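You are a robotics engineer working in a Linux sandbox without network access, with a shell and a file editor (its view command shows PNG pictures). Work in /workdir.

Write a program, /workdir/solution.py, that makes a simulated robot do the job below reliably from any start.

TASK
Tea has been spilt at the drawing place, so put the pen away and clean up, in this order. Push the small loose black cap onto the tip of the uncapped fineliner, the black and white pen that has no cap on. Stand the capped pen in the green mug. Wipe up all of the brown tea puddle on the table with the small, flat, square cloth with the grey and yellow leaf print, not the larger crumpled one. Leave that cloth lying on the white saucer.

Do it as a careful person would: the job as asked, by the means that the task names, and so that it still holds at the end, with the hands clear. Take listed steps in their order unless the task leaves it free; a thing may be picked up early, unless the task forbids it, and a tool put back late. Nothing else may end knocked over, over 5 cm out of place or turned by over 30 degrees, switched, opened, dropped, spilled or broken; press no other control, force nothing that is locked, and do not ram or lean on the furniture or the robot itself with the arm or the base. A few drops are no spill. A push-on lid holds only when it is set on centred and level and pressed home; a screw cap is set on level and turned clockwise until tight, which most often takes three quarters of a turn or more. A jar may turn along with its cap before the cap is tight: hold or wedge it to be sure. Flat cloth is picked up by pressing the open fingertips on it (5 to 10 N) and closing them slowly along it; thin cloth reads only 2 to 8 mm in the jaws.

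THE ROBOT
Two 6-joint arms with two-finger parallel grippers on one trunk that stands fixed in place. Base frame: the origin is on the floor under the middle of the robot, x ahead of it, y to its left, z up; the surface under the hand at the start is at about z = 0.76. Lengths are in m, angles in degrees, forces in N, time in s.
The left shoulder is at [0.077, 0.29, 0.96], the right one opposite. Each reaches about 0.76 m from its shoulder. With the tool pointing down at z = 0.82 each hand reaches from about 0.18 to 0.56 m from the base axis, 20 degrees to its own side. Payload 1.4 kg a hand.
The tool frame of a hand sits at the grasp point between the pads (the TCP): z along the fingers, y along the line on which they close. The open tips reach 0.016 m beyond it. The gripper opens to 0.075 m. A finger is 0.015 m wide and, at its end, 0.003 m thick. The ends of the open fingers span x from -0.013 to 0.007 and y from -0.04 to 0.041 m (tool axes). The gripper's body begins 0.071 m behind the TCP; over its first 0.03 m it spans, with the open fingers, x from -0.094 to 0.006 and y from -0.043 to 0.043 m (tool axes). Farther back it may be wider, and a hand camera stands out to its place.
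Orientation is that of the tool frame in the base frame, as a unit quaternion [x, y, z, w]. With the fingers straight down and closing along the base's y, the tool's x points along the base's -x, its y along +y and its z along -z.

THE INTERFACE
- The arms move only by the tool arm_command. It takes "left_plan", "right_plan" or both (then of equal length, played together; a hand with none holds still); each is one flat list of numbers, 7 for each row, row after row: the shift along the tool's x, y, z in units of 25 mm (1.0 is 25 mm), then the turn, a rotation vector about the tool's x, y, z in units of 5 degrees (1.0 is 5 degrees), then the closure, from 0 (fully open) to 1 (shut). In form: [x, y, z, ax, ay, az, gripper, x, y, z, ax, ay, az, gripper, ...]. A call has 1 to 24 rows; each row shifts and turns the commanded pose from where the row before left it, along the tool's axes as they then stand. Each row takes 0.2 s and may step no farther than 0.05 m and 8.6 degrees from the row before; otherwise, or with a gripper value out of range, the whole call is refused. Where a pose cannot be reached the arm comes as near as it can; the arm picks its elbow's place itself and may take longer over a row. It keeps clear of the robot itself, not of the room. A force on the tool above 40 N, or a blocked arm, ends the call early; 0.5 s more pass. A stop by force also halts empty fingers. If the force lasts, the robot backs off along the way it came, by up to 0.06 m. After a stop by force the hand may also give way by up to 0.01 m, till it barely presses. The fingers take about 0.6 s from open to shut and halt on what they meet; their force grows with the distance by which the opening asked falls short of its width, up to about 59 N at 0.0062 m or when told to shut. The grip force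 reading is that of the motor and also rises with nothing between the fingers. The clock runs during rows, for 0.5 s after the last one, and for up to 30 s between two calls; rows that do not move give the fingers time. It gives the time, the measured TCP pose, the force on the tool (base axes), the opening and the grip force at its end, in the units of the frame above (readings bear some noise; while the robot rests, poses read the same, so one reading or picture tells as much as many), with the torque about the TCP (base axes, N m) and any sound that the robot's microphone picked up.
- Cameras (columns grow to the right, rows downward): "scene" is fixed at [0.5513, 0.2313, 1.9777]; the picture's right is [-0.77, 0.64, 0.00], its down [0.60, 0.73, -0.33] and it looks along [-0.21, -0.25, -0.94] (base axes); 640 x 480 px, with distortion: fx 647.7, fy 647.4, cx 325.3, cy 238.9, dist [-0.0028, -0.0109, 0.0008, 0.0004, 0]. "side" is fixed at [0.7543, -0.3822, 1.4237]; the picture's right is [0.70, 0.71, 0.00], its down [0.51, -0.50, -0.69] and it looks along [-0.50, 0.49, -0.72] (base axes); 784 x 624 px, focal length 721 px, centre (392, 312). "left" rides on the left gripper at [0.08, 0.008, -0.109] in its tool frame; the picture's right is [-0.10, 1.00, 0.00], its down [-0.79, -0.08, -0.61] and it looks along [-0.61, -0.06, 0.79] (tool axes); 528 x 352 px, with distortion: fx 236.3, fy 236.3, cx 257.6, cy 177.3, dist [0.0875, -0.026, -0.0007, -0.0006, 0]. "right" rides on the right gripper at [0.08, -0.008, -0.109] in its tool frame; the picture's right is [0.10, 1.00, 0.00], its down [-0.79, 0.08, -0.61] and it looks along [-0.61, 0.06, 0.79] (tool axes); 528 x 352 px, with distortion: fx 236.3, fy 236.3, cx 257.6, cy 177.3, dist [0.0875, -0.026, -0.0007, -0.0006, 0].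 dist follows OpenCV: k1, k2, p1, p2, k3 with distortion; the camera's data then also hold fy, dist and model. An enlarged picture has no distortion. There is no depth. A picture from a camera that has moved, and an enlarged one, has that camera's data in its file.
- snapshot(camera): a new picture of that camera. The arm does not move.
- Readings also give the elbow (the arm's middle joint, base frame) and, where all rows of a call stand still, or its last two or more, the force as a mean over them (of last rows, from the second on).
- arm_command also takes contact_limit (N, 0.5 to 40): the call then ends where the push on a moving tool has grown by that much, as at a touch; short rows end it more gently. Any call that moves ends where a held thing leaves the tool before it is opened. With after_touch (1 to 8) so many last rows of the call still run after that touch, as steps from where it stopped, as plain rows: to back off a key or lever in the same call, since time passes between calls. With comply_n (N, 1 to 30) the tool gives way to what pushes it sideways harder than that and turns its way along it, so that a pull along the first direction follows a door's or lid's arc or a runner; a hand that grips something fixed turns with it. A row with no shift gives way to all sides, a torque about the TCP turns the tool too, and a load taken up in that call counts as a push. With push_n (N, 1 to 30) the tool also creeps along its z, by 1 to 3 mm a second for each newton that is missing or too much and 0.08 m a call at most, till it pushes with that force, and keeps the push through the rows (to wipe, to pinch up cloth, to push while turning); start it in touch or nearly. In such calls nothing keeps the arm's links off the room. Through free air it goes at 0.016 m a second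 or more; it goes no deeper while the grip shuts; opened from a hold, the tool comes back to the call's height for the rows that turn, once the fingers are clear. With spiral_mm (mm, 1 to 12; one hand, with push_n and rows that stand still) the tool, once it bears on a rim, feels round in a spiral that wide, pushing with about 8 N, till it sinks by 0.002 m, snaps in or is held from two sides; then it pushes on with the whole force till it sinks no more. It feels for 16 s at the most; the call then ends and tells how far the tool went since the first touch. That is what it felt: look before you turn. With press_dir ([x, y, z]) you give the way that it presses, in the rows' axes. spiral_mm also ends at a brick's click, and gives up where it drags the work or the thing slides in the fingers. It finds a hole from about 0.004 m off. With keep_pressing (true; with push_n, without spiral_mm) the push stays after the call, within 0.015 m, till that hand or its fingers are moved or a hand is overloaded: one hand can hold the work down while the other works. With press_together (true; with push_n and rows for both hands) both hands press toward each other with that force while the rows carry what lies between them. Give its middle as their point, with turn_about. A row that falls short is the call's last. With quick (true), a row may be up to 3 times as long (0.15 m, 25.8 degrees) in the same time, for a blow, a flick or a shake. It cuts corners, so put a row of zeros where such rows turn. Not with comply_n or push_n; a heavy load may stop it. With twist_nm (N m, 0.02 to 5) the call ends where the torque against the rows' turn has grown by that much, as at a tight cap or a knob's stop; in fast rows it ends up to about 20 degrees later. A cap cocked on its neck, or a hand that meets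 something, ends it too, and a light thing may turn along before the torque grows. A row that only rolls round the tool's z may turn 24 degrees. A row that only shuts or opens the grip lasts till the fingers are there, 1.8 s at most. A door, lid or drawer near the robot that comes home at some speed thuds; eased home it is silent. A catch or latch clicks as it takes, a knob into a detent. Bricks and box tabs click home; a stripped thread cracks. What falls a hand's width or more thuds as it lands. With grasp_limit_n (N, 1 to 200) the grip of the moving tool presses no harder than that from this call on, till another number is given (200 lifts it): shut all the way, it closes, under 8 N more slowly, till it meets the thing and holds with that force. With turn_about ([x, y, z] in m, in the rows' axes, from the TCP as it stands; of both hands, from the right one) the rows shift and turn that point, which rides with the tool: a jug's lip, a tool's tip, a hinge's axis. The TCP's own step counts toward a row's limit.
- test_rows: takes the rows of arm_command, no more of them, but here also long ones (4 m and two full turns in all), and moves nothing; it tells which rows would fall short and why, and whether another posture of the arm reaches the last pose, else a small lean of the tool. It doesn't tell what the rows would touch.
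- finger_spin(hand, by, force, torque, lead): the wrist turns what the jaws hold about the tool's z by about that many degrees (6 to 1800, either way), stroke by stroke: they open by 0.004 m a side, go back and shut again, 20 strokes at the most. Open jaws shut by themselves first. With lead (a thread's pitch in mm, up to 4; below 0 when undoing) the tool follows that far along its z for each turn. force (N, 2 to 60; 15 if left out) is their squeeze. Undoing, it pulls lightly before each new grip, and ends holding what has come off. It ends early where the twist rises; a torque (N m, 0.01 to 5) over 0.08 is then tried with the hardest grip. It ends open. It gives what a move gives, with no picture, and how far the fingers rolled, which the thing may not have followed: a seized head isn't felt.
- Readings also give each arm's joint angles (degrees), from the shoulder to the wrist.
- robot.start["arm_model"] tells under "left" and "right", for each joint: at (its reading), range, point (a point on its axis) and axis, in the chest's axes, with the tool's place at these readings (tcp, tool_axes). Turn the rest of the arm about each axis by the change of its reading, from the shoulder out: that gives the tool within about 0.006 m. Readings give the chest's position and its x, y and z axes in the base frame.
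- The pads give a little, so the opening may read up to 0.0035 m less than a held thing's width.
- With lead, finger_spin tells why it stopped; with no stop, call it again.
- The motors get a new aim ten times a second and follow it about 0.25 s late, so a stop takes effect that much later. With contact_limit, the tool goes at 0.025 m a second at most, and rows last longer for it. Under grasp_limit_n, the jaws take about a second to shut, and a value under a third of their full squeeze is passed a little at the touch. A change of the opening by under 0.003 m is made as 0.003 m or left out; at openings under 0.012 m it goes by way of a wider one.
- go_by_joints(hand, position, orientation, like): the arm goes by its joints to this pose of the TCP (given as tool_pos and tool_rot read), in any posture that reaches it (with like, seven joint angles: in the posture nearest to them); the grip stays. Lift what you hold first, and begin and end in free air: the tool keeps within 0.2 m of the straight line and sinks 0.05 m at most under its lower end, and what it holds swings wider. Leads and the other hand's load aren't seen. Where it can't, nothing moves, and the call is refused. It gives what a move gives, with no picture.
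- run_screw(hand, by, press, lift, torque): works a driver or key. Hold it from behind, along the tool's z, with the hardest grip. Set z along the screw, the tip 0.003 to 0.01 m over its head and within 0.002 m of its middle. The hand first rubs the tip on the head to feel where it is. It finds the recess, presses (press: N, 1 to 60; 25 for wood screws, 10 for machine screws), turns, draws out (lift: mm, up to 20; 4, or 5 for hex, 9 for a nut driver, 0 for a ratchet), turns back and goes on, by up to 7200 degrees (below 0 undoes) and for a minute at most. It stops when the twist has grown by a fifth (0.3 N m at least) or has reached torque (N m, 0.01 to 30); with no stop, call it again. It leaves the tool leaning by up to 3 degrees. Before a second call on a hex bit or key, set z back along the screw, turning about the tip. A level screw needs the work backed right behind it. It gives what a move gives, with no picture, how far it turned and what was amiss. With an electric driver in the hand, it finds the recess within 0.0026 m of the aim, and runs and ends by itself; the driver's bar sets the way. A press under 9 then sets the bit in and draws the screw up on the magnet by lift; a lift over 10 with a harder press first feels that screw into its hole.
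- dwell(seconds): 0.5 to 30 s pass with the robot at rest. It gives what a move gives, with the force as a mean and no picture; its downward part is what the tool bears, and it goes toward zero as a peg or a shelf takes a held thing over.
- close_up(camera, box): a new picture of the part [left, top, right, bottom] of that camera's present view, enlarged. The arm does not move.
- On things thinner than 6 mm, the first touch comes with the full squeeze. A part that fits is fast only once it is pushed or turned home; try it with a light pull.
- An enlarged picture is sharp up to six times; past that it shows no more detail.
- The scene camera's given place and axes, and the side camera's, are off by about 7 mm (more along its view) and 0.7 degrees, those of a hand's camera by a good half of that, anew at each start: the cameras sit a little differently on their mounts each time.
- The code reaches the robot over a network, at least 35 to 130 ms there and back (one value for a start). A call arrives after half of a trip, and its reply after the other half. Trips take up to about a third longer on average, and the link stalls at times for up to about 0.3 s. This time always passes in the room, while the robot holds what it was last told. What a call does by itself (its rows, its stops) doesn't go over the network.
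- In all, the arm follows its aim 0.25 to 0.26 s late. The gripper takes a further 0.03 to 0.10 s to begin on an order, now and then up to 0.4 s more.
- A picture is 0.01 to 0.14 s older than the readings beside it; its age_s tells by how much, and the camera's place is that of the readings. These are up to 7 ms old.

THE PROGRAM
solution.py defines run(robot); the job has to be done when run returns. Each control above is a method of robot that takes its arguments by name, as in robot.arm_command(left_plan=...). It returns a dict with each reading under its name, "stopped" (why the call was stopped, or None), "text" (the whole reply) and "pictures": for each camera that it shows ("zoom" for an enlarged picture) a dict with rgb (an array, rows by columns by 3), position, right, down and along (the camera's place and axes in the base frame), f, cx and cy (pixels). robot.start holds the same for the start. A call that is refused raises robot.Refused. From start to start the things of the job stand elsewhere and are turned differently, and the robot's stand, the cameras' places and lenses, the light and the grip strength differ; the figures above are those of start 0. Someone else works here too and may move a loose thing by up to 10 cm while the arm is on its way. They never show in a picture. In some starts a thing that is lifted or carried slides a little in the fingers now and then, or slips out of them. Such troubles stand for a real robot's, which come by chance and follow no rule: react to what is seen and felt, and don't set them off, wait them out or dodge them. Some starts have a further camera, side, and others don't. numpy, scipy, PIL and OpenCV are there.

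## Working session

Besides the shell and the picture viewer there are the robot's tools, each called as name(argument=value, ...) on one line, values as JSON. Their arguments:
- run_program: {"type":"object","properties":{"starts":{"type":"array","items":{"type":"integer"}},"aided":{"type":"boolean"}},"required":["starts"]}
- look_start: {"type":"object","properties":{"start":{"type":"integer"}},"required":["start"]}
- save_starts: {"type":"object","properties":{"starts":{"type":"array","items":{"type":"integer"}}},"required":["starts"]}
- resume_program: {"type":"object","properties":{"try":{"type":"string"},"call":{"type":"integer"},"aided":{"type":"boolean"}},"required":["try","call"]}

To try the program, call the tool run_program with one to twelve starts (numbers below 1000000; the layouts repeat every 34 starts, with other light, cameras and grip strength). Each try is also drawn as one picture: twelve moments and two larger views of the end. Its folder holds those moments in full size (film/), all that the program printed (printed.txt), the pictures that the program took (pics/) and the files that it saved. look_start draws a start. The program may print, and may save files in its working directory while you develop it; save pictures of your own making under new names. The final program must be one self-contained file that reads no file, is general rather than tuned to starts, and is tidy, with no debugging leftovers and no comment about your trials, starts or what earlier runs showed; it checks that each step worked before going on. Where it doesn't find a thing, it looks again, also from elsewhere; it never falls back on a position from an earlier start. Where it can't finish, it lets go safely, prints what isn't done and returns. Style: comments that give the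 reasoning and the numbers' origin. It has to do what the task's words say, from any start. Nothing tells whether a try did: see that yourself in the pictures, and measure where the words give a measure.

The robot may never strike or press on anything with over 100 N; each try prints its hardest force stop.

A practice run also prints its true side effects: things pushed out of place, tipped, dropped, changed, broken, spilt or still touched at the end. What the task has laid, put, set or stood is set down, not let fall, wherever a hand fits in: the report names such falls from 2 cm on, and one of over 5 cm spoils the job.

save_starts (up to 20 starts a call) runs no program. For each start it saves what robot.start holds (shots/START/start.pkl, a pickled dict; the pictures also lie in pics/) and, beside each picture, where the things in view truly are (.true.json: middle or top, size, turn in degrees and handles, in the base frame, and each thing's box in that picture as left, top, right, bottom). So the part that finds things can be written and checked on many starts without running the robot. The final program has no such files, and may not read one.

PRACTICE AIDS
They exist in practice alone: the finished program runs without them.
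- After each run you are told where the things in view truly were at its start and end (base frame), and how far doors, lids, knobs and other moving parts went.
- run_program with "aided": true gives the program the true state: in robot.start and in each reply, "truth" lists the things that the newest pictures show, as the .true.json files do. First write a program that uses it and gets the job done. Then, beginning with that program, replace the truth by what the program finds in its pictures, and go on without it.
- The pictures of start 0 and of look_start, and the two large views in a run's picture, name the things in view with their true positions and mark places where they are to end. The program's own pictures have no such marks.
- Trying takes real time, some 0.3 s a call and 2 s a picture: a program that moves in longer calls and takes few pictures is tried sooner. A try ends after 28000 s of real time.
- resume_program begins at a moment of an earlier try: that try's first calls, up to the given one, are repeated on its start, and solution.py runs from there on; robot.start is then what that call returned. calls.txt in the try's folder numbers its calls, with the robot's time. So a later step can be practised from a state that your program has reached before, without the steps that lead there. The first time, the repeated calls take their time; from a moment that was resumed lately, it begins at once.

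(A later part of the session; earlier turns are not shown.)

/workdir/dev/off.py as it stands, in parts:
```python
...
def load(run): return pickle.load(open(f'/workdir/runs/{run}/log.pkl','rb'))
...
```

```bash
cd /workdir; cat dev/rec.py dev/x.py dev/e6.py dev/e7.py dev/off.py dev/build.py
```

```text
import pickle, time, os, traceback
np.set_printoptions(precision=4,suppress=True,linewidth=200)
class Rec:
    """dev: records all replies (pictures as png), can replay a log before going live"""
    Refused=Exception
    def __init__(s,robot,replay=None,upto=0):
        s.r=robot; s.log=[]; s.truth=[]; s.n=0; s.replay=replay; s.upto=upto
        s.start=s.unpack(replay[0]['r']) if replay else robot.start
        if robot is not None: s.Refused=robot.Refused
        s.keep('start',{},s.start); DEBUG['rec']=s
    def pack(s,r):
        o=dict(r)
        if r.get('pictures'): o['pictures']={k:{**p,'rgb':cv2.imencode('.png',np.ascontiguousarray(p['rgb']),[cv2.IMWRITE_PNG_COMPRESSION,1])[1]} for k,p in r['pictures'].items()}
        return o
    @staticmethod
    def unpack(r):
        o=dict(r)
        if r.get('pictures'): o['pictures']={k:{**p,'rgb':cv2.imdecode(p['rgb'],1)} for k,p in r['pictures'].items()}
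        return o
    def keep(s,name,kw,r):
        if r.get('truth'): s.truth=r['truth']+s.truth[:100]
        if 'time' in r: s.time=r['time']; s.last=r
        s.log.append(dict(n=s.n,name=name,kw=kw,r=s.pack(r)))
    def __getattr__(s,name):
        def call(**kw):
            s.n+=1
            if s.replay and s.n<=s.upto:
                e=s.replay[s.n]
                assert e['name']==name,('replay differs',s.n,e['name'],name)
                r=s.unpack(e['r'])
            else: r=getattr(s.r,name)(**kw)
            s.keep(name,kw,r)
            if r.get('stopped'): print('  [%d] stopped:'%s.n,r['stopped'])
            return r
        return call
    def T(s,name,key='centre'):
        for t in s.truth:
            if t['name']==name and key in t: return t
    def save(s): pickle.dump(s.log,open('log.pkl','wb'))
def note(*a):
    r=DEBUG.get('rec')
    if r and r.replay and r.n<r.upto: return
    print('[%d %.0fs]'%(r.n,r.time) if r else '',*a)
def run(robot):
    rp=globals().get('REPLAY')
    rec=Rec(robot,pickle.load(open('/workdir/runs/%s/log.pkl'%rp[0],'rb')),rp[1]) if rp else Rec(robot)
    try: experiment(rec)
    except Exception: print(traceback.format_exc())
    finally: rec.save()
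PEN='0.5 mm fineliner pen'
rad=np.radians
def park(rig):
    rig.go({rig.left:pose_of(pointing_down(np.radians(45)),[0.2,0.52,0.97]),rig.right:pose_of(pointing_down(np.radians(-45)),[0.2,-0.52,0.97])},0.04)
def mm(x): return (np.asarray(x)*1000).round(1)
def show(h,r,tag=''):
    note(tag,h.name,'p',mm(h.pose[:3,3]),'open',mm(h.opening),'F',r.get(h.name+'_mean force',r.get(h.name+'_force')),'grip',r.get(h.name+'_finger_force'),[l for l in r['text'].split('\n') if not l.startswith(('left','right','time','chest'))])
def begin(robot):
    rig=Rig(robot); eyes=Eyes(rig); park(rig)
    big=eyes.survey(); eyes.map=TableMap(big); pen=find_pen(big)
    off=pen.middle-robot.T(PEN)['centre']; note('map offset',mm(off))
    if 'side' in eyes.first:
        v=eyes.whole('side'); ok=eyes.map.locate(v); eyes.first['side'].pose=v.pose; note('side',ok,DEBUG['locate'])
    return rig,eyes,big,pen,off
def look(eyes,h):
    p=h.pose; v=eyes.look(h); d=twist(p,h.pose)
    note(h.name,v.located,DEBUG.get('locate'),'surprise',mm(d[:3]),np.degrees(d[3:]).round(1)); return v
def tcap(robot):
    for t in robot.truth:
        if t['name']=='pen cap' and t['centre'][1]<0.3: return t
def picks(robot):
    rig,eyes,big,pen,off=begin(robot); L,R=rig.hands
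    cap=Rod(np.array(tcap(robot)['centre'])+off-[0,0,0.019],-UP,CAP_LENGTH); mug=find_mug(big)
    rig.go({L:pose_of(pointing_down(0),[0.3,0.25,0.95]),R:pose_of(pointing_down(0),[0.3,-0.25,0.95])})
    A=pointing_down(heading_of(pen.axis),20); tip=[0.006,0,0.016]; g=pen.at(0.075)
    L.go(placed(A,tip,on_table(g,0.06))); look(eyes,L)
    L.go(placed(A,tip,on_table(g,0.025)),0.02,opening=0.03,within=0.0015); look(eyes,L)
    r=L.go(placed(A,tip,on_table(g,-0.001)),0.006); show(L,r,'down'); print(mm(apply(L.pose,tip)))
    r=L.stand(4,opening=0,grasp_limit_n=200); show(L,r,'shut'); look(eyes,L); eyes.close('side',g,0.06)
    held_pen=pen.moved(np.linalg.inv(L.pose)); note('pen in hand',mm(held_pen.front),held_pen.axis)
    L.go(shifted(L.pose,[0,0,0.05]),0.015); L.go(shifted(L.pose,[-0.04,0.1,0.07]))
    A=pointing_down(rad(20),20); tip=[0.0,0,0.012]; g=cap.at(0.020)
    R.go(placed(A,tip,g+[0,0,0.07])); look(eyes,R)
    R.go(placed(A,tip,g+[0,0,0.032]),0.02,opening=0.035,within=0.0015); look(eyes,R); eyes.close('right',cap.middle,0.035)
    r=R.go(placed(A,tip,g),0.008,within=0.001); look(eyes,R); eyes.close('right',cap.middle,0.035);eyes.close('side',g,0.04)
    R.stand(1,opening=0.018); r=R.stand(3,opening=0,grasp_limit_n=7); show(R,r,'soft')
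    r=R.stand(3,opening=0,grasp_limit_n=200); show(R,r,'shut'); look(eyes,R); eyes.close('right',cap.middle,0.035);eyes.close('side',g,0.04); note(tcap(robot))
    held_cap=cap.moved(np.linalg.inv(R.pose)); note('cap in hand',mm(held_cap.front),held_cap.axis)
    R.go(shifted(R.pose,[0,0,0.04]),0.015); R.go(shifted(R.pose,[0,-0.08,0.08]))
    held_pen.front[1]=0; held_pen.axis[1]=0; held_cap.front[1]=0; held_cap.axis[1]=0
    PL,PR=plan_meeting(L,held_pen,R,held_cap,mug,big,eyes.map.bareness); note(DEBUG['meet'])
    a=held_pen.moved(PL).axis; m=held_pen.moved(PL).front
    R.go(shifted(PR,0.01*a+0.02*UP)); R.go(PR,within=0.002); look(eyes,R)
    L.go(shifted(PL,-0.03*a)); look(eyes,L)
    return rig,eyes,big,off,held_pen,held_cap,PL,PR,a,m
def experiment(robot):
    rig,eyes,big,off,held_pen,held_cap,PL,PR,a,m=picks(robot); L,R=rig.hands
    def state(tag,all=True):
        if all: eyes.close('right',m-0.01*a,0.04); eyes.close('scene',m-0.01*a,0.04)
        eyes.close('side',m-0.01*a,0.05)
        p,c=held_pen.moved(L.pose),held_cap.moved(R.pose); tp,tc=robot.T(PEN),tcap(robot)
        d=(np.array(tc['centre'])+0.019*c.axis)-(np.array(tp['centre'])+0.06*p.axis)
        note(tag,'true gap %.1f'%(d@a*1000),'lateral',mm(d-a*(d@a)),'| kin gap %.1f'%((c.front-p.front)@a*1000),mm(np.cross(a,np.cross(c.front-p.front,a))),'tilts',tp['tilt'],tc['tilt'],'kin',np.degrees(np.arccos([p.axis[2],-c.axis[2]])).round(1),'ang %.1f'%np.degrees(angle_between(p.axis,-c.axis)))
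        return d-a*(d@a),d@a
    for gap in (0.01,0.004,0.003):
        lat,g=state('align'); T=shifted(L.pose,lat+(g-gap)*a); L.go(T,0.005,within=0.001)
    lat,g=state('before'); T=shifted(L.pose,lat+g*a)
    for depth in (0.008,0.016,0.022,0.03,0.04,0.05,0.06):
        goal=L.joints_for(shifted(T,depth*a))[0]
        r=rig.play({L:np.linspace(L.command,goal,5)[1:]}); r2=rig.play({L:np.tile(L.command,(2,1)),R:np.tile(R.command,(2,1))})
        show(L,r,'in %d'%(depth*1000)); show(L,r2); show(R,r2); state('pushed',depth in(0.016,0.06))
REPLAY=('011_start0',59)
def experiment(robot):
    rig,eyes,big,off,held_pen,held_cap,PL,PR,a,m=picks(robot); L,R=rig.hands
    def state(tag,all=True):
        if all: eyes.close('right',m-0.01*a,0.04); eyes.close('scene',m-0.01*a,0.04)
        eyes.close('side',m-0.01*a,0.05)
        p,c=held_pen.moved(L.pose),held_cap.moved(R.pose); tp,tc=robot.T(PEN),tcap(robot)
        d=(np.array(tc['centre'])+0.019*c.axis)-(np.array(tp['centre'])+0.06*p.axis)
        note(tag,'true gap %.1f'%(d@a*1000),'lateral',mm(d-a*(d@a)),'tilts',tp['tilt'],tc['tilt'])
        return d-a*(d@a),d@a
    for gap in (0.01,0.004,0.003):
        lat,g=state('align'); T=shifted(L.pose,lat+(g-gap)*a); L.go(T,0.005,within=0.001)
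    lat,g=state('before')
    held_pen.front=held_pen.front+L.pose[:3,:3].T@(held_cap.moved(R.pose).front-held_pen.moved(L.pose).front-g*a)
    B=basis(a,UP); R0=R.joints.copy(); RL=L.pose[:3,:3]
    for k in range(40):
        p,c=held_pen.moved(L.pose),held_cap.moved(R.pose); e=(c.front-p.front)@B
        want=placed(RL,held_pen.front,p.front+B@[0.0012,0.8*e[1],0.8*e[2]])
        dq=np.linalg.solve(L.arm.pose_and_jacobian(L.joints)[1],twist(L.pose,want)*[1,1,1,1,1,1])
        r=rig.play({L:np.linspace(L.command,L.command+dq,3)[1:]})
        p,c=held_pen.moved(L.pose),held_cap.moved(R.pose); e=(c.front-p.front)@B
        note('e',mm(e),'ang',np.degrees(np.cross(p.axis,-c.axis)@B).round(1),'FL',(L.force@B).round(1),'FR',(R.force@B).round(1),'lag',np.degrees(L.command-L.joints).round(1),[l for l in r['text'].split('\n') if not l.startswith(('left','right','time','chest'))])
        if k%10==9: state('see')
import sys,pickle,os,glob,json,time
sys.path.insert(0,'/workdir/dev'); sys.path.insert(0,'/workdir')
import build, numpy as np, cv2
from mont import mont
import types
src=build.source(['rec.py']); open('/tmp/sol_mod.py','w').write(src)
exec(compile(src,'/tmp/sol_mod.py','exec'),globals())
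def load(run): return pickle.load(open(f'/workdir/runs/{run}/log.pkl','rb'))
def views(log): return [(e['n'],e['kw'].get('camera'),e['name'],View(list(Rec.unpack(e['r'])['pictures'].values())[0])) for e in log[1:] if e['r'].get('pictures')]
def bgr(v): return np.ascontiguousarray(np.clip(v.rgb if hasattr(v,'rgb') else v,0,255).astype(np.uint8)[:,:,::-1])
def joint_log(log,name):
    """commanded and read joints per arm_command"""
    rec=Rec(None,log,0); h=Hand(types.SimpleNamespace(robot=rec),name); C=h.arm.pose(h.joints); out=[]
    for e in log[1:]:
        if e['name']=='arm_command':
            for r in np.reshape(e['kw'].get(name+'_plan',[]),(-1,7)): C=C@pose_of(turn(np.radians(r[3:6]*5)),r[:3]*0.025)
            h.read(e['r']); out.append((e['n'],len(e['kw'].get(name+'_plan',[]))//7,h.arm.solve(C,h.joints)[0],h.joints.copy(),e))
    return out,h
import glob,sys
def source(extra=()):
    s=''.join(open(f).read() for f in sorted(glob.glob('/workdir/src/*.py')))
    return s+'\nDEBUG={}\n'+''.join('\n'+open('/workdir/dev/'+e).read() for e in extra)
def module():
    import types
    m=types.ModuleType('sol'); open('/tmp/sol_mod.py','w').write(source())
    exec(compile(source(),'/tmp/sol_mod.py','exec'),m.__dict__); return m
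if __name__=='__main__':
    open('/workdir/solution.py','w').write(source(sys.argv[1:]))
```

```bash
cd /workdir; cat src/c_find.py src/h_meet.py; cat dev/sheet.py; tail -60 runs/012_start0/printed.txt | cut -c1-220
```

```text
# ---------------------------------------------------------------------------------- finding things

class Rod:
    """The pen or its cap.  `front` is the pen's tip or the cap's mouth; `axis` points out there."""

    def __init__(self, front, axis, length):
        self.front, self.axis, self.length = np.array(front, float), unit(axis), length

    def at(self, back):
        """The point of the axis so far behind the front."""
        return self.front - np.multiply.outer(back, self.axis)

    @property
    def middle(self):
        return self.at(self.length / 2)

    def moved(self, pose):
        return Rod(apply(pose, self.front), pose[:3, :3] @ self.axis, self.length)


def stripe(heading, start, end, half_width, reach, step):
    """A square stencil that is 1 on a stripe along `heading` through its middle."""
    x, y = np.mgrid[-reach:reach + 1, -reach:reach + 1] * step
    along = x * np.cos(heading) + y * np.sin(heading)
    across = np.abs(y * np.cos(heading) - x * np.sin(heading))
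    return ramp(np.minimum(np.minimum(along - start, end - along), half_width - across),
                -step / 2, step / 2)


def cover(feature, stencil):
    """The mean of a feature under the stencil, for each place of the stencil."""
    return cv2.filter2D(feature, -1, stencil / stencil.sum(), borderType=cv2.BORDER_CONSTANT)


def best_place(score):
    place = np.unravel_index(np.argmax(score), score.shape)
    return float(score[place]), place


def find_pen(view, area=WORK_AREA):
    """The uncapped pen lying on the table: a white label between a long and a short black end."""
    plan = Plan(view, area, ROD_RADIUS, 0.0015)
    black, white, wood = plan.blackness(), plan.whiteness(), plan.wood.astype(np.float32)
    label = np.mean(PEN_LABEL)
    best = (0.0, None, None)
    for heading in np.radians(np.arange(0, 360, 5)):
        def part(first, last, half_width):
            return stripe(heading, label - last, label - first, half_width, 48, plan.step)
        flanks = part(0.0, PEN_LENGTH, 0.014) - part(0.0, PEN_LENGTH, 0.009)
        score = (cover(white, part(PEN_LABEL[0] + 0.002, PEN_LABEL[1] - 0.002, 0.003))
                 * cover(black, part(PEN_LABEL[1] + 0.003, PEN_LENGTH - 0.003, 0.003))
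                 * cover(black, part(0.014, PEN_LABEL[0] - 0.002, 0.003))
                 * cover(wood, flanks))
        value, place = best_place(score)
        if value > best[0]:
            best = (value, place, heading)
    value, place, heading = best
    DEBUG['pen'] = value
    if value < 0.06:
        return None
    axis = level(heading)
    return Rod(on_table(plan.xy(*place), ROD_RADIUS) + axis * label, axis, PEN_LENGTH)


def outline_stencil(plan, rod, grow, reach):
    """The rod's outline as the plan's camera sees it, round the place of the rod's middle."""
    side = basis(rod.axis, UP + [0.01, 0.0, 0.0])
    ring = np.array([side @ [0, np.cos(a), np.sin(a)] for a in np.arange(0, 2 * np.pi, 0.4)])
    corners = np.vstack([rod.front + ring * ROD_RADIUS, rod.at(rod.length) + ring * ROD_RADIUS])
    rays = corners - plan.view.position
    spots = plan.view.position + rays * ((plan.points[0, 0, 2] - plan.view.position[2]) / rays[:, 2:])
    hull = cv2.convexHull(((spots - rod.middle)[:, 1::-1] / plan.step + reach).astype(np.float32))
    stencil = np.zeros((2 * reach + 1, 2 * reach + 1), np.uint8)
    cv2.fillConvexPoly(stencil, np.round(hull * 16).astype(np.int32), 1, shift=4)
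    operation = cv2.MORPH_DILATE if grow > 0 else cv2.MORPH_ERODE
    return morph(stencil, operation, 2 * round(abs(grow) / plan.step) + 1).astype(np.float32)


def find_cap(view, area=WORK_AREA):
    """The cap, standing or lying on the table: a black spot of its outline with wood all round."""
    plan = Plan(view, area, ROD_RADIUS)
    black = plan.blackness()
    not_wood = np.maximum(black, ramp(plan.warmth / plan.wood_level(plan.warmth), 0.7, 0.4)) * plan.seen
    best = (0.0, None)
    for spot in blobs(morph(black > 0.4, cv2.MORPH_OPEN, 5), 35):
        if spot.sum() > 1500:
            continue
        rows, columns = np.nonzero(spot)
        xy = plan.xy(rows.mean(), columns.mean())
        longest = np.linalg.eigh(np.cov(rows, columns))[1][:, 1]
        for height, axis in ((CAP_LENGTH / 2, -UP), (ROD_RADIUS, np.append(longest, 0.0))):
            ray = on_table(xy, ROD_RADIUS) - view.position
            middle = view.position + ray * (TABLE_Z + height - view.position[2]) / ray[2]
            cap = Rod(middle + axis * CAP_LENGTH / 2, axis, CAP_LENGTH)
            score, shift = cap_likeness(plan, cap, black, not_wood)
            DEBUG.setdefault('caps', []).append((round(score, 2), (cap.middle + shift).round(3)))
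            if score > best[0]:
                best = (score, cap.moved(pose_of(np.eye(3), shift)))
    return best[1] if best[0] > 0.4 else None


def cap_likeness(plan, cap, black, not_wood):
    """How well the cap's outline fits within 4 mm of where it is guessed, and the best shift."""
    reach, slack = 80, 4
    inside = outline_stencil(plan, cap, -0.001, reach)
    around = outline_stencil(plan, cap, 0.008, reach) - outline_stencil(plan, cap, 0.002, reach)
    if not inside.any():
        return 0.0, np.zeros(3)
    row, column = plan.index(cap.middle)
    size = 2 * (reach + slack) + 1

    def mean_under(feature, stencil):
        patch = cv2.getRectSubPix(feature, (size, size), (float(column), float(row)))
        return cv2.matchTemplate(patch, stencil / stencil.sum(), cv2.TM_CCORR)
    score, place = best_place(mean_under(black, inside) - 1.5 * mean_under(not_wood, around))
    return score, np.append(np.subtract(place, slack) * plan.step, 0.0)


def ring(inner, outer, step):
    reach = int(outer / step) + 2
    radius = np.hypot(*np.mgrid[-reach:reach + 1, -reach:reach + 1]) * step
    return ramp(np.minimum(radius - inner, outer - radius), -step / 2, step / 2)


def greenness(plan):
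    """1 on the mug's glaze; leaves and stalks are yellower."""
    return ramp(-plan.redness, 0.15, 0.4) * ramp(plan.yellowness, 0.1, 0.3) * plan.seen


def find_mug(view, area=WORK_AREA):
    """The middle of the mug's foot.  At the rim's height its pale inside shows as a disc."""
    plan = Plan(view, area, MUG_HEIGHT)
    green = greenness(plan)
    pale = ramp(np.abs(plan.redness), 0.3, 0.18) * ramp(plan.warmth, 0.6, 0.4) * plan.seen
    pale *= ramp(plan.light - plan.wood_level(plan.light), -0.5, -0.2)
    near_green = ramp(cover(green, ring(MUG_RADIUS - 0.002, MUG_RADIUS + 0.03, plan.step)), 0.005, 0.04)
    edge = (cover(pale, ring(MUG_RADIUS - 0.008, MUG_RADIUS - 0.003, plan.step))
            - cover(pale, ring(MUG_RADIUS, MUG_RADIUS + 0.005, plan.step)))
    score, place = best_place(edge * near_green * cover(pale, ring(-1, MUG_RADIUS - 0.004, plan.step)))
    DEBUG['mug'] = score
    return on_table(plan.xy(*place)) if score > 0.3 else None


def find_saucer(view, area=WORK_AREA):
    """The middle of the saucer's foot: a white disc whose edge is round nearly all the way."""
    plan = Plan(view, area, SAUCER_HEIGHT, 0.0015)
    white = plan.whiteness()
    edge = (cover(white, ring(SAUCER_RADIUS - 0.006, SAUCER_RADIUS - 0.001, plan.step))
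            - cover(white, ring(SAUCER_RADIUS + 0.001, SAUCER_RADIUS + 0.006, plan.step)))
    score, place = best_place(edge * cover(white, ring(-1, SAUCER_RADIUS - 0.004, plan.step)))
    DEBUG['saucer'] = score
    return on_table(plan.xy(*place)) if score > 0.55 else None


# ---------------------------------------------------------------------------------- room to move

# Spheres (tool x, y, z, radius) that cover the fingers, the gripper's body and the camera's bracket.
HAND_SPHERES = np.array([(-0.008, 0, -0.008, 0.016), (-0.025, 0, -0.035, 0.028), (-0.06, 0, -0.05, 0.025)]
                        + [(x, y, -0.07, 0.022) for x in (-0.08, -0.045, -0.01) for y in (-0.028, 0, 0.028)]
                        + [(-0.043, 0, -0.11, 0.033), (-0.043, 0, -0.15, 0.035),
                           (0.02, 0, -0.12, 0.01), (0.05, 0, -0.12, 0.012), (0.08, 0, -0.12, 0.02)])
SHOULDER_PLATE = np.array([(0.06, 0.0, 0.84), (0.125, 0.5, 0.033)])     # middle and half sizes


class Body:
    """Spheres round a hand, its wrist and its forearm, for a stack of tool poses."""

    def __init__(self, hand, poses):
        error = hand.misreading.at(hand.joints)
        self.poses = poses
        self.joints, self.miss = hand.arm.solve(twisted(poses, -error), hand.joints)
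        self.margin = np.where(self.miss < 0.001, hand.arm.margin(self.joints), -50 * self.miss)
        points = hand.arm.chain(self.joints)[1] + error[:3]
        links = [points[:, 4], (points[:, 3] + points[:, 4]) / 2, *np.linspace(points[:, 3], points[:, 2], 6)]
        gripper = poses[:, None, :3, 3] + HAND_SPHERES[:, :3] @ np.swapaxes(poses[:, :3, :3], 1, 2)
        self.centres = np.concatenate([gripper, np.stack(links, axis=1)], axis=1)
        self.radii = np.append(HAND_SPHERES[:, 3], [0.045] * len(links))

    def gap_to_room(self, mug):
        """The least gap to the table, the robot's own shoulder plate and the mug; fingertips aside."""
        centres, radii = self.centres[:, 1:], self.radii[1:]
        plate = np.linalg.norm(np.maximum(np.abs(centres - SHOULDER_PLATE[0]) - SHOULDER_PLATE[1], 0), axis=2)
        beside = np.linalg.norm(centres[..., :2] - mug[:2], axis=2) - MUG_RADIUS - 0.01
        above = centres[..., 2] - TABLE_Z
        to_mug = np.hypot(np.maximum(beside, 0), np.maximum(above - MUG_HEIGHT, 0))
        return (np.minimum(np.minimum(plate, to_mug), above) - radii).min(axis=1)

    def gap_to(self, other):
        apart = np.linalg.norm(self.centres[:, :, None] - other.centres[:, None], axis=3)
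        return (apart - self.radii[:, None] - other.radii).min(axis=(1, 2))

    def gap_to_sight(self, points, camera):
        """How clear of this body the lines of sight from the points to a camera are."""
        ray = unit(camera - points)[:, None]
        offsets = self.centres[:, 1:] - points[:, None]
        along = np.maximum(np.sum(offsets * ray, axis=2, keepdims=True), 0)
        return (np.linalg.norm(offsets - along * ray, axis=2) - self.radii[1:]).min(axis=1)


def holding(rod, front, axis, across):
    """Tool poses that put a held rod's front and axis there, with the tool's y nearest `across`."""
    rotation = basis(axis, across) @ basis(rod.axis, np.array([0.0, 1.0, 0.0])).T
    return pose_of(rotation, front - rotation @ rod.front)


def plan_meeting(pen_hand, pen, cap_hand, cap, mug, scene, bareness):
    """Where the hands hold the pen's tip before the cap's mouth; `pen` and `cap` are in tool axes.

    The cap hand's camera and the scene camera have to see the meeting from clearly different sides,
    against bare wood.  Random meetings are rated, and the search narrows round the best.
    """
    # Place of the mouth, heading and rise of the pen, and each hand's roll about the common axis.
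    low = np.array([0.32, -0.08, TABLE_Z + 0.07, *np.radians([-115, 10, -45, -150])])
    high = np.array([0.46, 0.10, TABLE_Z + 0.13, *np.radians([-55, 40, 60, 150])])
    random = np.random.default_rng(0)
    tries = random.uniform(low, high, (1500, 7))
    for narrowing in (0.12, 0.06, 0.03):
        mouth, (heading, rise, pen_roll, cap_roll) = tries[:, :3], tries[:, 3:].T
        axis = np.column_stack([np.cos(heading) * np.cos(rise), np.sin(heading) * np.cos(rise), np.sin(rise)])
        side = unit(np.cross(UP, axis))
        over = np.cross(axis, side)

        def rolled(roll):
            return side * np.cos(roll)[:, None] + over * np.sin(roll)[:, None]
        bodies = (Body(pen_hand, holding(pen, mouth, axis, rolled(pen_roll))),
                  Body(cap_hand, holding(cap, mouth, -axis, -rolled(cap_roll))))
        eye = (bodies[1].poses @ cap_hand.mount)[:, :3, 3]
        watched = [mouth + 0.012 * axis, mouth - 0.04 * axis]
        planes = [np.cross(unit(camera - mouth), axis) for camera in (eye, scene.position)]
        must = [np.minimum(*(body.margin for body in bodies)) / np.radians(25),
                np.minimum(*(body.gap_to_room(mug) for body in bodies)) / 0.04,
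                (bodies[0].gap_to(bodies[1]) - PEN_SHOULDER) / 0.02]
        should = [np.min([body.gap_to_sight(point, scene.position) for body in bodies for point in watched],
                         axis=0) / 0.015,
                  np.linalg.norm(np.cross(*planes), axis=1) / 0.6,
                  -unit(mouth - eye)[:, 2] / 0.6,
                  *(bareness(camera, point) for camera in (eye, scene.position) for point in watched)]
        rating = (4 * np.minimum(must, 1).min(axis=0) + np.clip(should, -1, 1).min(axis=0)
                  + np.clip(must + should, -1, 1).mean(axis=0))
        order = np.argsort(-rating)
        DEBUG['meet'] = (tries[order[0], :3], np.degrees(tries[order[0], 3:]), np.array(must + should)[:, order[0]])
        elite = tries[order[:15]]
        tries = np.vstack([elite, np.clip(np.repeat(elite, 30, axis=0)
                                          + random.normal(0, narrowing * (high - low), (450, 7)), low, high)])
    if np.min(must, axis=0)[order[0]] < 0.3:
        raise Trouble("the hands find no room to meet")
    return [body.poses[order[0]] for body in bodies]
exec(open('/workdir/dev/off.py').read())
run=sys.argv[1] if sys.argv[1]!='-' else sorted(os.listdir('/workdir/runs'))[-1]
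cams=sys.argv[2].split(','); lo,hi=int(sys.argv[3]),int(sys.argv[4]); cols=int(sys.argv[5]); w=int(sys.argv[6])
V=[x for x in views(load(run)) if x[1] in cams and lo<=x[0]<=hi]
mont([cv2.resize(bgr(v),(w,int(w*v.size[1]/v.size[0])),interpolation=cv2.INTER_AREA) for n,c,nm,v in V],'/workdir/v/a.png',cols,labels=[f'{n} {c}' for n,c,nm,v in V])
[392.9  90.  759.9]
[59 66s] before true gap 3.2 lateral [ 0.2 -0.2 -0.3] tilts 52 50
[60 84s] e [ 0.1 -0.8  0.7] ang [-0.  -0.8  1. ] FL [-3.1 -1.3 -0.3] FR [0.9 0.2 0.1] lag [ 0.2 -0.6 -0.4  0.2  0.3  0.2] []
[61 86s] e [ 0.  -0.3  0.5] ang [-0.  -1.1  1.2] FL [-2.5 -0.5  0.4] FR [0.7 0.3 0.2] lag [ 0.2 -0.6 -0.5  0.3  0.1  0.1] []
[62 86s] e [ 0.1 -0.   0.5] ang [-0.  -0.8  1.2] FL [-0.4 -1.1 -0.3] FR [ 2.2 -0.1  1. ] lag [ 0.3 -0.6 -0.6  0.4  0.1  0.2] []
[63 88s] e [-0.2  0.1  0.2] ang [-0.  -0.9  1.3] FL [-2.9 -1.5 -0.2] FR [ 2.  -0.7  0.9] lag [ 0.3 -0.5 -0.6 -0.   0.1  0.3] []
[64 89s] e [-0.4  0.3  0.1] ang [-0.  -1.1  1.4] FL [-3.2 -2.  -0.8] FR [ 1.8  0.1 -0.5] lag [ 0.3 -0.3 -0.6 -0.6 -0.1  0.1] []
[65 90s] e [-0.4  0.4 -0.1] ang [-0.  -1.   1.4] FL [-1.7  0.8 -0.5] FR [1.9 1.3 0.5] lag [ 0.3 -0.2 -0.6 -1.  -0.   0. ] []
[66 91s] e [-0.5  0.3  0.1] ang [-0.  -1.1  1.4] FL [-2.7  0.7 -0.3] FR [2.7 0.1 0.6] lag [ 0.3 -0.1 -0.7 -1.5 -0.2 -0.1] []
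[67 92s] e [-0.5  0.4  0. ] ang [-0.  -1.   1.4] FL [-2.1  1.   0.1] FR [ 1.5 -0.5  1.8] lag [ 0.3  0.1 -0.7 -1.9 -0.3 -0.1] []
[68 93s] e [-0.6  0.5  0.2] ang [-0.  -1.   1.4] FL [-2.1  2.5  0.3] FR [0.9 0.9 0.8] lag [ 0.4  0.2 -0.6 -2.4 -0.2 -0.1] []
[69 94s] e [-0.5  0.5 -0. ] ang [-0.  -1.   1.4] FL [-2.1  3.2  0.2] FR [0.3 1.  0.9] lag [ 0.4  0.3 -0.6 -2.8 -0.1 -0.1] []
[72 94s] see true gap 0.3 lateral [-0.2 -0.3 -0.2] tilts 52 50
[73 95s] e [ 0.1 -0.3 -0.2] ang [-0.  -1.3  1.2] FL [-0.6  0.1 -1.7] FR [ 0.8  0.9 -4.2] lag [ 0.4  0.  -0.7 -2.4 -0.5 -0.2] []
[74 96s] e [-0.6  0.3 -0.4] ang [-0.  -1.1  1.2] FL [-1.2  1.4  0.1] FR [ 1.   0.7 -0.3] lag [ 0.2 -0.1 -0.9 -2.  -1.  -0.3] []
[75 97s] e [-0.7  0.4 -0. ] ang [-0.  -1.1  1.4] FL [-2.3  2.1  1.6] FR [ 2.   1.3 -0.2] lag [ 0.2 -0.2 -1.  -1.9 -1.1 -0.3] []
[76 98s] e [-0.9  0.4 -0.2] ang [-0.  -0.9  1.5] FL [-2.9  0.8  1.5] FR [ 1.6  1.4 -0.5] lag [ 0.2 -0.3 -1.1 -1.7 -1.1 -0.3] []
[77 99s] e [-0.9  0.1  0.2] ang [-0.  -1.   1.6] FL [-3.5  1.4  0.9] FR [ 3.4  0.3 -0.7] lag [ 0.3 -0.5 -1.  -1.9 -0.9 -0.2] []
[78 100s] e [-1.1  0.2  0.3] ang [-0.  -1.2  1.8] FL [-3.5  0.2  0.6] FR [ 1.   0.6 -0.4] lag [ 0.3 -0.4 -0.9 -2.4 -1.  -0.2] []
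[79 101s] e [-1.1  0.3  0.1] ang [-0.  -1.1  1.8] FL [-2.5  1.7  1. ] FR [ 2.   0.1 -0.3] lag [ 0.4 -0.3 -0.9 -2.8 -0.9 -0. ] []
[80 102s] e [-1.1  0.4 -0.1] ang [-0.  -1.2  1.6] FL [-0.8  1.7 -0.8] FR [2.5 1.1 0. ] lag [ 0.5 -0.3 -1.  -2.9 -0.8 -0. ] []
[81 104s] e [-1.2  0.4 -0. ] ang [-0.  -1.2  1.6] FL [-2.3  1.8  0.7] FR [ 1.3 -0.1  0.9] lag [ 0.5 -0.2 -1.1 -3.  -0.7  0. ] []
[82 104s] e [-1.2  0.2 -0. ] ang [-0.  -1.2  1.6] FL [-3.   1.3  0.6] FR [3.7 0.6 0. ] lag [ 0.6 -0.2 -1.2 -3.2 -0.6  0.1] []
[85 104s] see true gap 0.3 lateral [ 0.  -0.3 -0.4] tilts 52 50
[86 106s] e [-1.2  0.3 -0. ] ang [-0.  -1.2  1.6] FL [-3.2  2.2  0.4] FR [ 1.6  0.7 -0.8] lag [ 0.7 -0.2 -1.3 -3.3 -0.5  0.1] []
[87 107s] e [-1.2  0.5 -0.1] ang [-0.  -1.5  1.4] FL [-3.9  3.  -0.5] FR [1.3 0.9 0. ] lag [ 0.7 -0.2 -1.4 -3.2 -0.8 -0. ] []
[88 108s] e [-1.3  0.5 -0.2] ang [-0.  -1.5  1.4] FL [-3.6  2.1  0.9] FR [0.7 0.4 0.1] lag [ 0.5 -0.3 -1.5 -3.1 -1.1 -0.2] []
[89 109s] e [-1.4  0.5 -0.2] ang [-0.  -1.4  1.6] FL [-3.6  2.1  0.2] FR [1.1 0.  0.2] lag [ 0.4 -0.5 -1.5 -3.  -1.5 -0.1] []
[90 110s] e [-1.6  0.3 -0.3] ang [-0.  -1.3  1.6] FL [-4.   1.   0.9] FR [ 2.8 -0.6  1.2] lag [ 0.3 -0.5 -1.5 -3.1 -1.8 -0. ] []
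[91 111s] e [-1.5  0.3 -0.1] ang [-0.  -1.5  1.5] FL [-4.4  1.6  1.3] FR [ 2.3 -0.4  0.2] lag [ 0.3 -0.6 -1.5 -3.3 -1.9 -0.2] []
[92 112s] e [-1.6  0.3 -0. ] ang [-0.  -1.6  1.7] FL [-4.3  0.2  1.6] FR [1.9 0.3 0.7] lag [ 0.3 -0.4 -1.5 -3.8 -1.8 -0.2] []
[93 113s] e [-1.6  0.4 -0. ] ang [-0.  -1.6  1.7] FL [-4.9  2.2  1.4] FR [2.3 0.6 1.2] lag [ 0.4 -0.3 -1.5 -4.2 -1.7 -0.3] []
[94 114s] e [-1.8  0.4  0.2] ang [-0.  -1.6  1.5] FL [-3.   3.1  1.9] FR [1.9 0.7 0.5] lag [ 0.4 -0.3 -1.4 -4.4 -1.7 -0.4] []
[95 115s] e [-1.8  0.4  0.2] ang [-0.  -1.6  1.5] FL [-4.8  2.6  2.3] FR [1.5 0.5 0.6] lag [ 0.5 -0.3 -1.5 -4.6 -1.8 -0.5] []
[98 115s] see true gap 0.0 lateral [-1.  -0.6 -0.2] tilts 52 50
[99 117s] e [-1.9  0.2 -0.3] ang [-0.  -1.4  1.4] FL [-3.5  2.8  0.7] FR [ 2.1  0.4 -0.3] lag [ 0.7 -0.4 -1.6 -4.4 -1.1 -0.4] []
[100 118s] e [-1.9  0.  -0.1] ang [-0.  -1.4  1.7] FL [-4.4  2.   0.7] FR [3.5 0.  0.5] lag [ 0.9 -0.5 -1.7 -4.2 -0.8 -0.1] []
[101 119s] e [-2.   0.1 -0.1] ang [-0.  -1.6  1.8] FL [-5.4  1.8  0.9] FR [2.1 0.5 0.8] lag [ 0.8 -0.6 -1.8 -4.2 -1.  -0. ] []
[102 120s] e [-2.   0.1 -0.1] ang [-0.  -1.5  1.8] FL [-5.7  2.7  0.3] FR [ 2.7 -0.4  0.3] lag [ 0.8 -0.6 -1.9 -4.  -1.2  0.2] []
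[103 121s] e [-2.1  0.3  0.1] ang [-0.  -1.9  1.8] FL [-5.7  2.2  1.2] FR [ 2.1 -0.3  0.4] lag [ 0.8 -0.6 -1.9 -4.2 -1.3  0.2] []
[104 122s] e [-2.3  0.4 -0.2] ang [-0.  -1.9  1.9] FL [-5.2  1.5 -0.6] FR [3.2 0.2 0.8] lag [ 0.7 -0.6 -1.8 -4.5 -1.6  0.1] []
[105 123s] e [-2.3  0.3 -0.1] ang [-0.  -1.9  1.8] FL [-3.2  0.5  1. ] FR [2.4 0.3 0.7] lag [ 0.7 -0.6 -1.9 -4.6 -1.8  0.1] []
[106 124s] e [-2.7  0.5 -0.1] ang [-0.  -2.   1.8] FL [-5.9  0.9  1.3] FR [ 2.8 -0.2  0.1] lag [ 0.6 -0.6 -1.8 -4.9 -2.  -0. ] []
[107 125s] e [-2.6  0.6  0. ] ang [-0.  -2.   1.8] FL [-5.4  2.8  1.8] FR [2.1 0.8 0.5] lag [ 0.6 -0.6 -1.9 -5.1 -2.2 -0.1] []
[108 126s] e [-2.6  0.4 -0.2] ang [-0.  -1.9  1.8] FL [-5.   1.8  1.6] FR [ 2.7 -0.2  0.9] lag [ 0.6 -0.6 -2.  -5.2 -2.1 -0.1] []
[111 126s] see true gap -0.5 lateral [0.4 0.2 0. ] tilts 52 50
```

```bash
cd /workdir; cat shots/0/pics/*side*.true.json | head -120; ls runs/012_start0 runs/012_start0/pics | head -80
```

```text
{"time_s": 0.0, "things": [{"name": "0.5 mm fineliner pen", "centre": [0.416, 0.084, 0.765], "size": [0.01, 0.01, 0.12], "yaw": -99.0, "tilt": 90, "foot_top_z": [0.76, 0.77], "box": [447, 324, 515, 389]}, {"name": "mug", "top": [0.477, -0.18, 0.767], "size": [0.051, 0.051], "yaw": -2.0}, {"name": "leaf print cloth", "centre": [0.442, 0.163, 0.763], "corners": [[0.493, 0.204, 0.762], [0.397, 0.215, 0.762], [0.394, 0.117, 0.767], [0.49, 0.113, 0.768]], "top_z": 0.768, "own_corners": [[0.397, 0.215, 0.762], [0.392, 0.205, 0.766], [0.488, 0.206, 0.766], [0.493, 0.204, 0.762]], "lies_open": 0.55, "box": [485, 296, 591, 378]}, {"name": "saucer", "centre": [0.321, -0.177, 0.769], "size": [0.12, 0.12, 0.018], "yaw": -165.0, "tilt": 0, "foot_top_z": [0.76, 0.778], "box": [202, 387, 313, 479]}, {"name": "mug", "centre": [0.495,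 -0.181, 0.807], "size": [0.116, 0.078, 0.095], "yaw": -2.0, "tilt": 0, "foot_top_z": [0.76, 0.855], "handles": [[0.548, -0.183, 0.815]], "box": [303, 447, 408, 570]}, {"name": "pen cap", "centre": [0.339, 0.0, 0.779], "size": [0.01, 0.012, 0.038], "yaw": -90.0, "tilt": 0, "foot_top_z": [0.76, 0.798], "box": [382, 338, 391, 365]}, {"name": "pressed cranesbill", "centre": [0.343, 0.276, 0.773], "size": [0.055, 0.075, 0.001], "yaw": -90.0, "tilt": 0, "foot_top_z": [0.772, 0.774], "box": [505, 241, 558, 270]}, {"name": "pressed rock rose", "centre": [0.323, 0.306, 0.773], "size": [0.031, 0.047, 0.001], "yaw": -90.0, "tilt": 0, "foot_top_z": [0.772, 0.774], "box": [516, 228, 550, 242]}, {"name": "pressed flowering sprig", "centre": [0.443, 0.288, 0.773], "size": [0.084, 0.119, 0.001], "yaw": -90.0, "tilt": 0, "foot_top_z": [0.772, 0.774], "box": [563, 258, 640, 309]}, {"name": "pressed dandelion leaf", "centre": [0.371, 0.335, 0.773], "size": [0.048, 0.145, 0.001], "yaw": -90.0, "tilt": 0, "foot_top_z": [0.772, 0.773], "box": [538, 213, 621, 265]}, {"name": "magnifying glass", "centre": [0.4, -0.429, 0.764], "size": [0.104, 0.046, 0.008], "yaw": -90.0, "tilt": 0, "foot_top_z": [0.76, 0.768], "box": [90, 606, 139, 624]}, {"name": "flower press board", "centre": [0.396, 0.331, 0.766], "size": [0.2, 0.252, 0.011], "yaw": -91.0, "tilt": 0, "foot_top_z": [0.76, 0.771], "box": [471, 182, 700, 342]}, {"name": "blotting board", "centre": [0.404, 0.338, 0.772], "size": [0.201, 0.254, 0.001], "yaw": -90.0, "tilt": 0, "foot_top_z": [0.771, 0.772], "box": [478, 181, 717, 337]}, {"name": "round glass cup", "centre": [0.557, 0.214, 0.794], "size": [0.08, 0.08, 0.068], "yaw": -48.0, "tilt": 0, "foot_top_z": [0.76, 0.828], "box": [612, 308, 684, 377]}, {"name": "pressed seed head", "centre":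 [0.344, 0.395, 0.773], "size": [0.04, 0.04, 0.001], "yaw": -90.0, "tilt": 0, "foot_top_z": [0.772, 0.774], "box": [572, 206, 600, 220]}, {"name": "lemongrass bunch", "centre": [0.592, 0.149, 0.875], "size": [0.075, 0.081, 0.224], "yaw": -90.0, "tilt": 1, "foot_top_z": [0.763, 0.988], "box": [649, 237, 712, 416]}]}runs/012_start0:
calls.txt
film
film.png
log.pkl
pics
printed.txt
solution.py

runs/012_start0/pics:
070_zoom.json
070_zoom.png
083_zoom.json
083_zoom.png
084_zoom.json
084_zoom.png
085_zoom.json
085_zoom.png
098_zoom.json
098_zoom.png
099_zoom.json
099_zoom.png
100_zoom.json
100_zoom.png
113_zoom.json
113_zoom.png
114_zoom.json
114_zoom.png
115_zoom.json
115_zoom.png
128_zoom.json
128_zoom.png
129_zoom.json
129_zoom.png
130_zoom.json
130_zoom.png
```

```bash
cd /workdir; grep -E "gap|in [0-9]" runs/011_start0/printed.txt | cut -c1-200 | tail -22; python3 - <<'E'
import json,glob
seen=set()
for f in sorted(glob.glob('shots/*/pics/*.true.json')):
    for t in json.load(open(f))['things']:
        if ('pen' in t['name'] or 'liner' in t['name']) and t['name']+str(t['centre'][1]>0.3) not in seen:
            seen.add(t['name']+str(t['centre'][1]>0.3)); print(f,t)
E
```

```text
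[47 59s] align true gap 35.8 lateral [1.5 1.4 1. ] | kin gap 39.1 [-0.9  0.9  1.4] tilts 52 50 kin [51.5 50.5] ang 1.7
[51 63s] align true gap 10.6 lateral [0.4 0.2 0. ] | kin gap 13.8 [-2.6 -0.7  0.3] tilts 52 50 kin [51.7 50.5] ang 1.6
[55 64s] align true gap 4.3 lateral [-1.1 -0.4 -0. ] | kin gap 7.0 [-3.4 -1.5 -0.3] tilts 52 50 kin [51.7 50.6] ang 1.5
[59 66s] before true gap 3.2 lateral [ 0.2 -0.2 -0.3] | kin gap 6.0 [-2.3 -1.1 -0.3] tilts 52 50 kin [51.7 50.6] ang 1.5
[61 69s] in 8 left p [410.6  16.8 839.5] open 8.8 F [0.8, 0.9, -3.0] grip 58.8 []
[62 69s] pushed true gap 0.1 lateral [-0.4  2.   2.4] | kin gap 2.6 [-3.3  1.3  2.9] tilts 53 50 kin [52.6 50.5] ang 2.4
[64 72s] in 16 left p [411.   15.5 839.2] open 8.8 F [0.0, 2.5, -3.8] grip 58.9 []
[67 72s] pushed true gap -0.2 lateral [-2.   3.3  4.6] | kin gap 2.0 [-4.3  2.7  4.9] tilts 54 50 kin [53.8 50.6] ang 3.7
[69 74s] in 22 left p [413.2  10.6 842.6] open 8.8 F [-0.6, 1.2, -3.5] grip 58.9 []
[70 74s] pushed true gap -6.5 lateral [-3.2  3.8  5.7] | kin gap -4.3 [-4.7  3.1  5.5] tilts 54 50 kin [53.9 50.6] ang 3.7
[72 77s] in 30 left p [414.1   3.4 847.2] open 8.8 F [-0.4, 1.7, -3.2] grip 58.7 []
[73 77s] pushed true gap -15.1 lateral [-1.8  4.5  5.9] | kin gap -12.8 [-3.3  4.   5.9] tilts 54 50 kin [53.7 50.6] ang 3.3
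[75 80s] in 40 left p [415.9   1.5 848. ] open 8.8 F [-0.1, 1.8, -4.0] grip 59.6 []
[76 80s] pushed true gap -17.0 lateral [-4.2  5.7  8.3] | kin gap -14.8 [-5.6  4.8  7.9] tilts 55 50 kin [55.  50.6] ang 4.8
[78 82s] in 50 left p [418.  -10.3 856. ] open 8.8 F [0.8, 0.3, -4.4] grip 58.6 []
[79 82s] pushed true gap -31.2 lateral [-1.1  8.2 10. ] | kin gap -29.4 [-3.6  7.   9.5] tilts 55 51 kin [54.5 51. ] ang 3.9
[81 85s] in 60 left p [419.9 -15.5 859.8] open 8.8 F [-0.2, 1.5, -5.1] grip 59.3 []
[84 85s] pushed true gap -37.2 lateral [-1.7  9.1 11.2] | kin gap -36.0 [-3.8  7.7 10.5] tilts 55 51 kin [55.1 50.9] ang 4.5
shots/0/pics/000_left.true.json {'name': '0.5 mm fineliner pen', 'centre': [0.416, 0.084, 0.765], 'size': [0.01, 0.01, 0.12], 'yaw': -99.0, 'tilt': 90, 'foot_top_z': [0.76, 0.77], 'box': [220, 119, 229, 187]}
shots/0/pics/000_left.true.json {'name': 'pen cap', 'centre': [0.339, 0.0, 0.779], 'size': [0.01, 0.012, 0.038], 'yaw': -90.0, 'tilt': 0, 'foot_top_z': [0.76, 0.798], 'box': [136, 109, 156, 129]}
shots/1/pics/000_left.true.json {'name': '0.3 mm fineliner pen', 'centre': [0.415, 0.54, 0.765], 'size': [0.01, 0.01, 0.12], 'yaw': -101.0, 'tilt': 90, 'foot_top_z': [0.76, 0.77], 'box': [345, 102, 367, 162]}
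shots/38/pics/000_left.true.json {'name': 'pencil', 'centre': [0.441, 0.595, 0.764], 'size': [0.008, 0.007, 0.178], 'yaw': 79.0, 'tilt': 90, 'foot_top_z': [0.76, 0.767], 'box': [361, 119, 384, 169]}
shots/5/pics/000_left.true.json {'name': 'pen cap', 'centre': [0.471, 0.579, 0.766], 'size': [0.01, 0.012, 0.038], 'yaw': -101.0, 'tilt': 90, 'foot_top_z': [0.76, 0.772], 'box': [317, 161, 321, 171]}
```

```bash
cd /workdir; python3 dev/sheet.py 011_start0 right,scene,side 55 200 4 400; python3 - <<'E'
import cv2; print(cv2.imread('/workdir/v/a.png').shape)
E
```

```text
(1272, 1600, 3)
```

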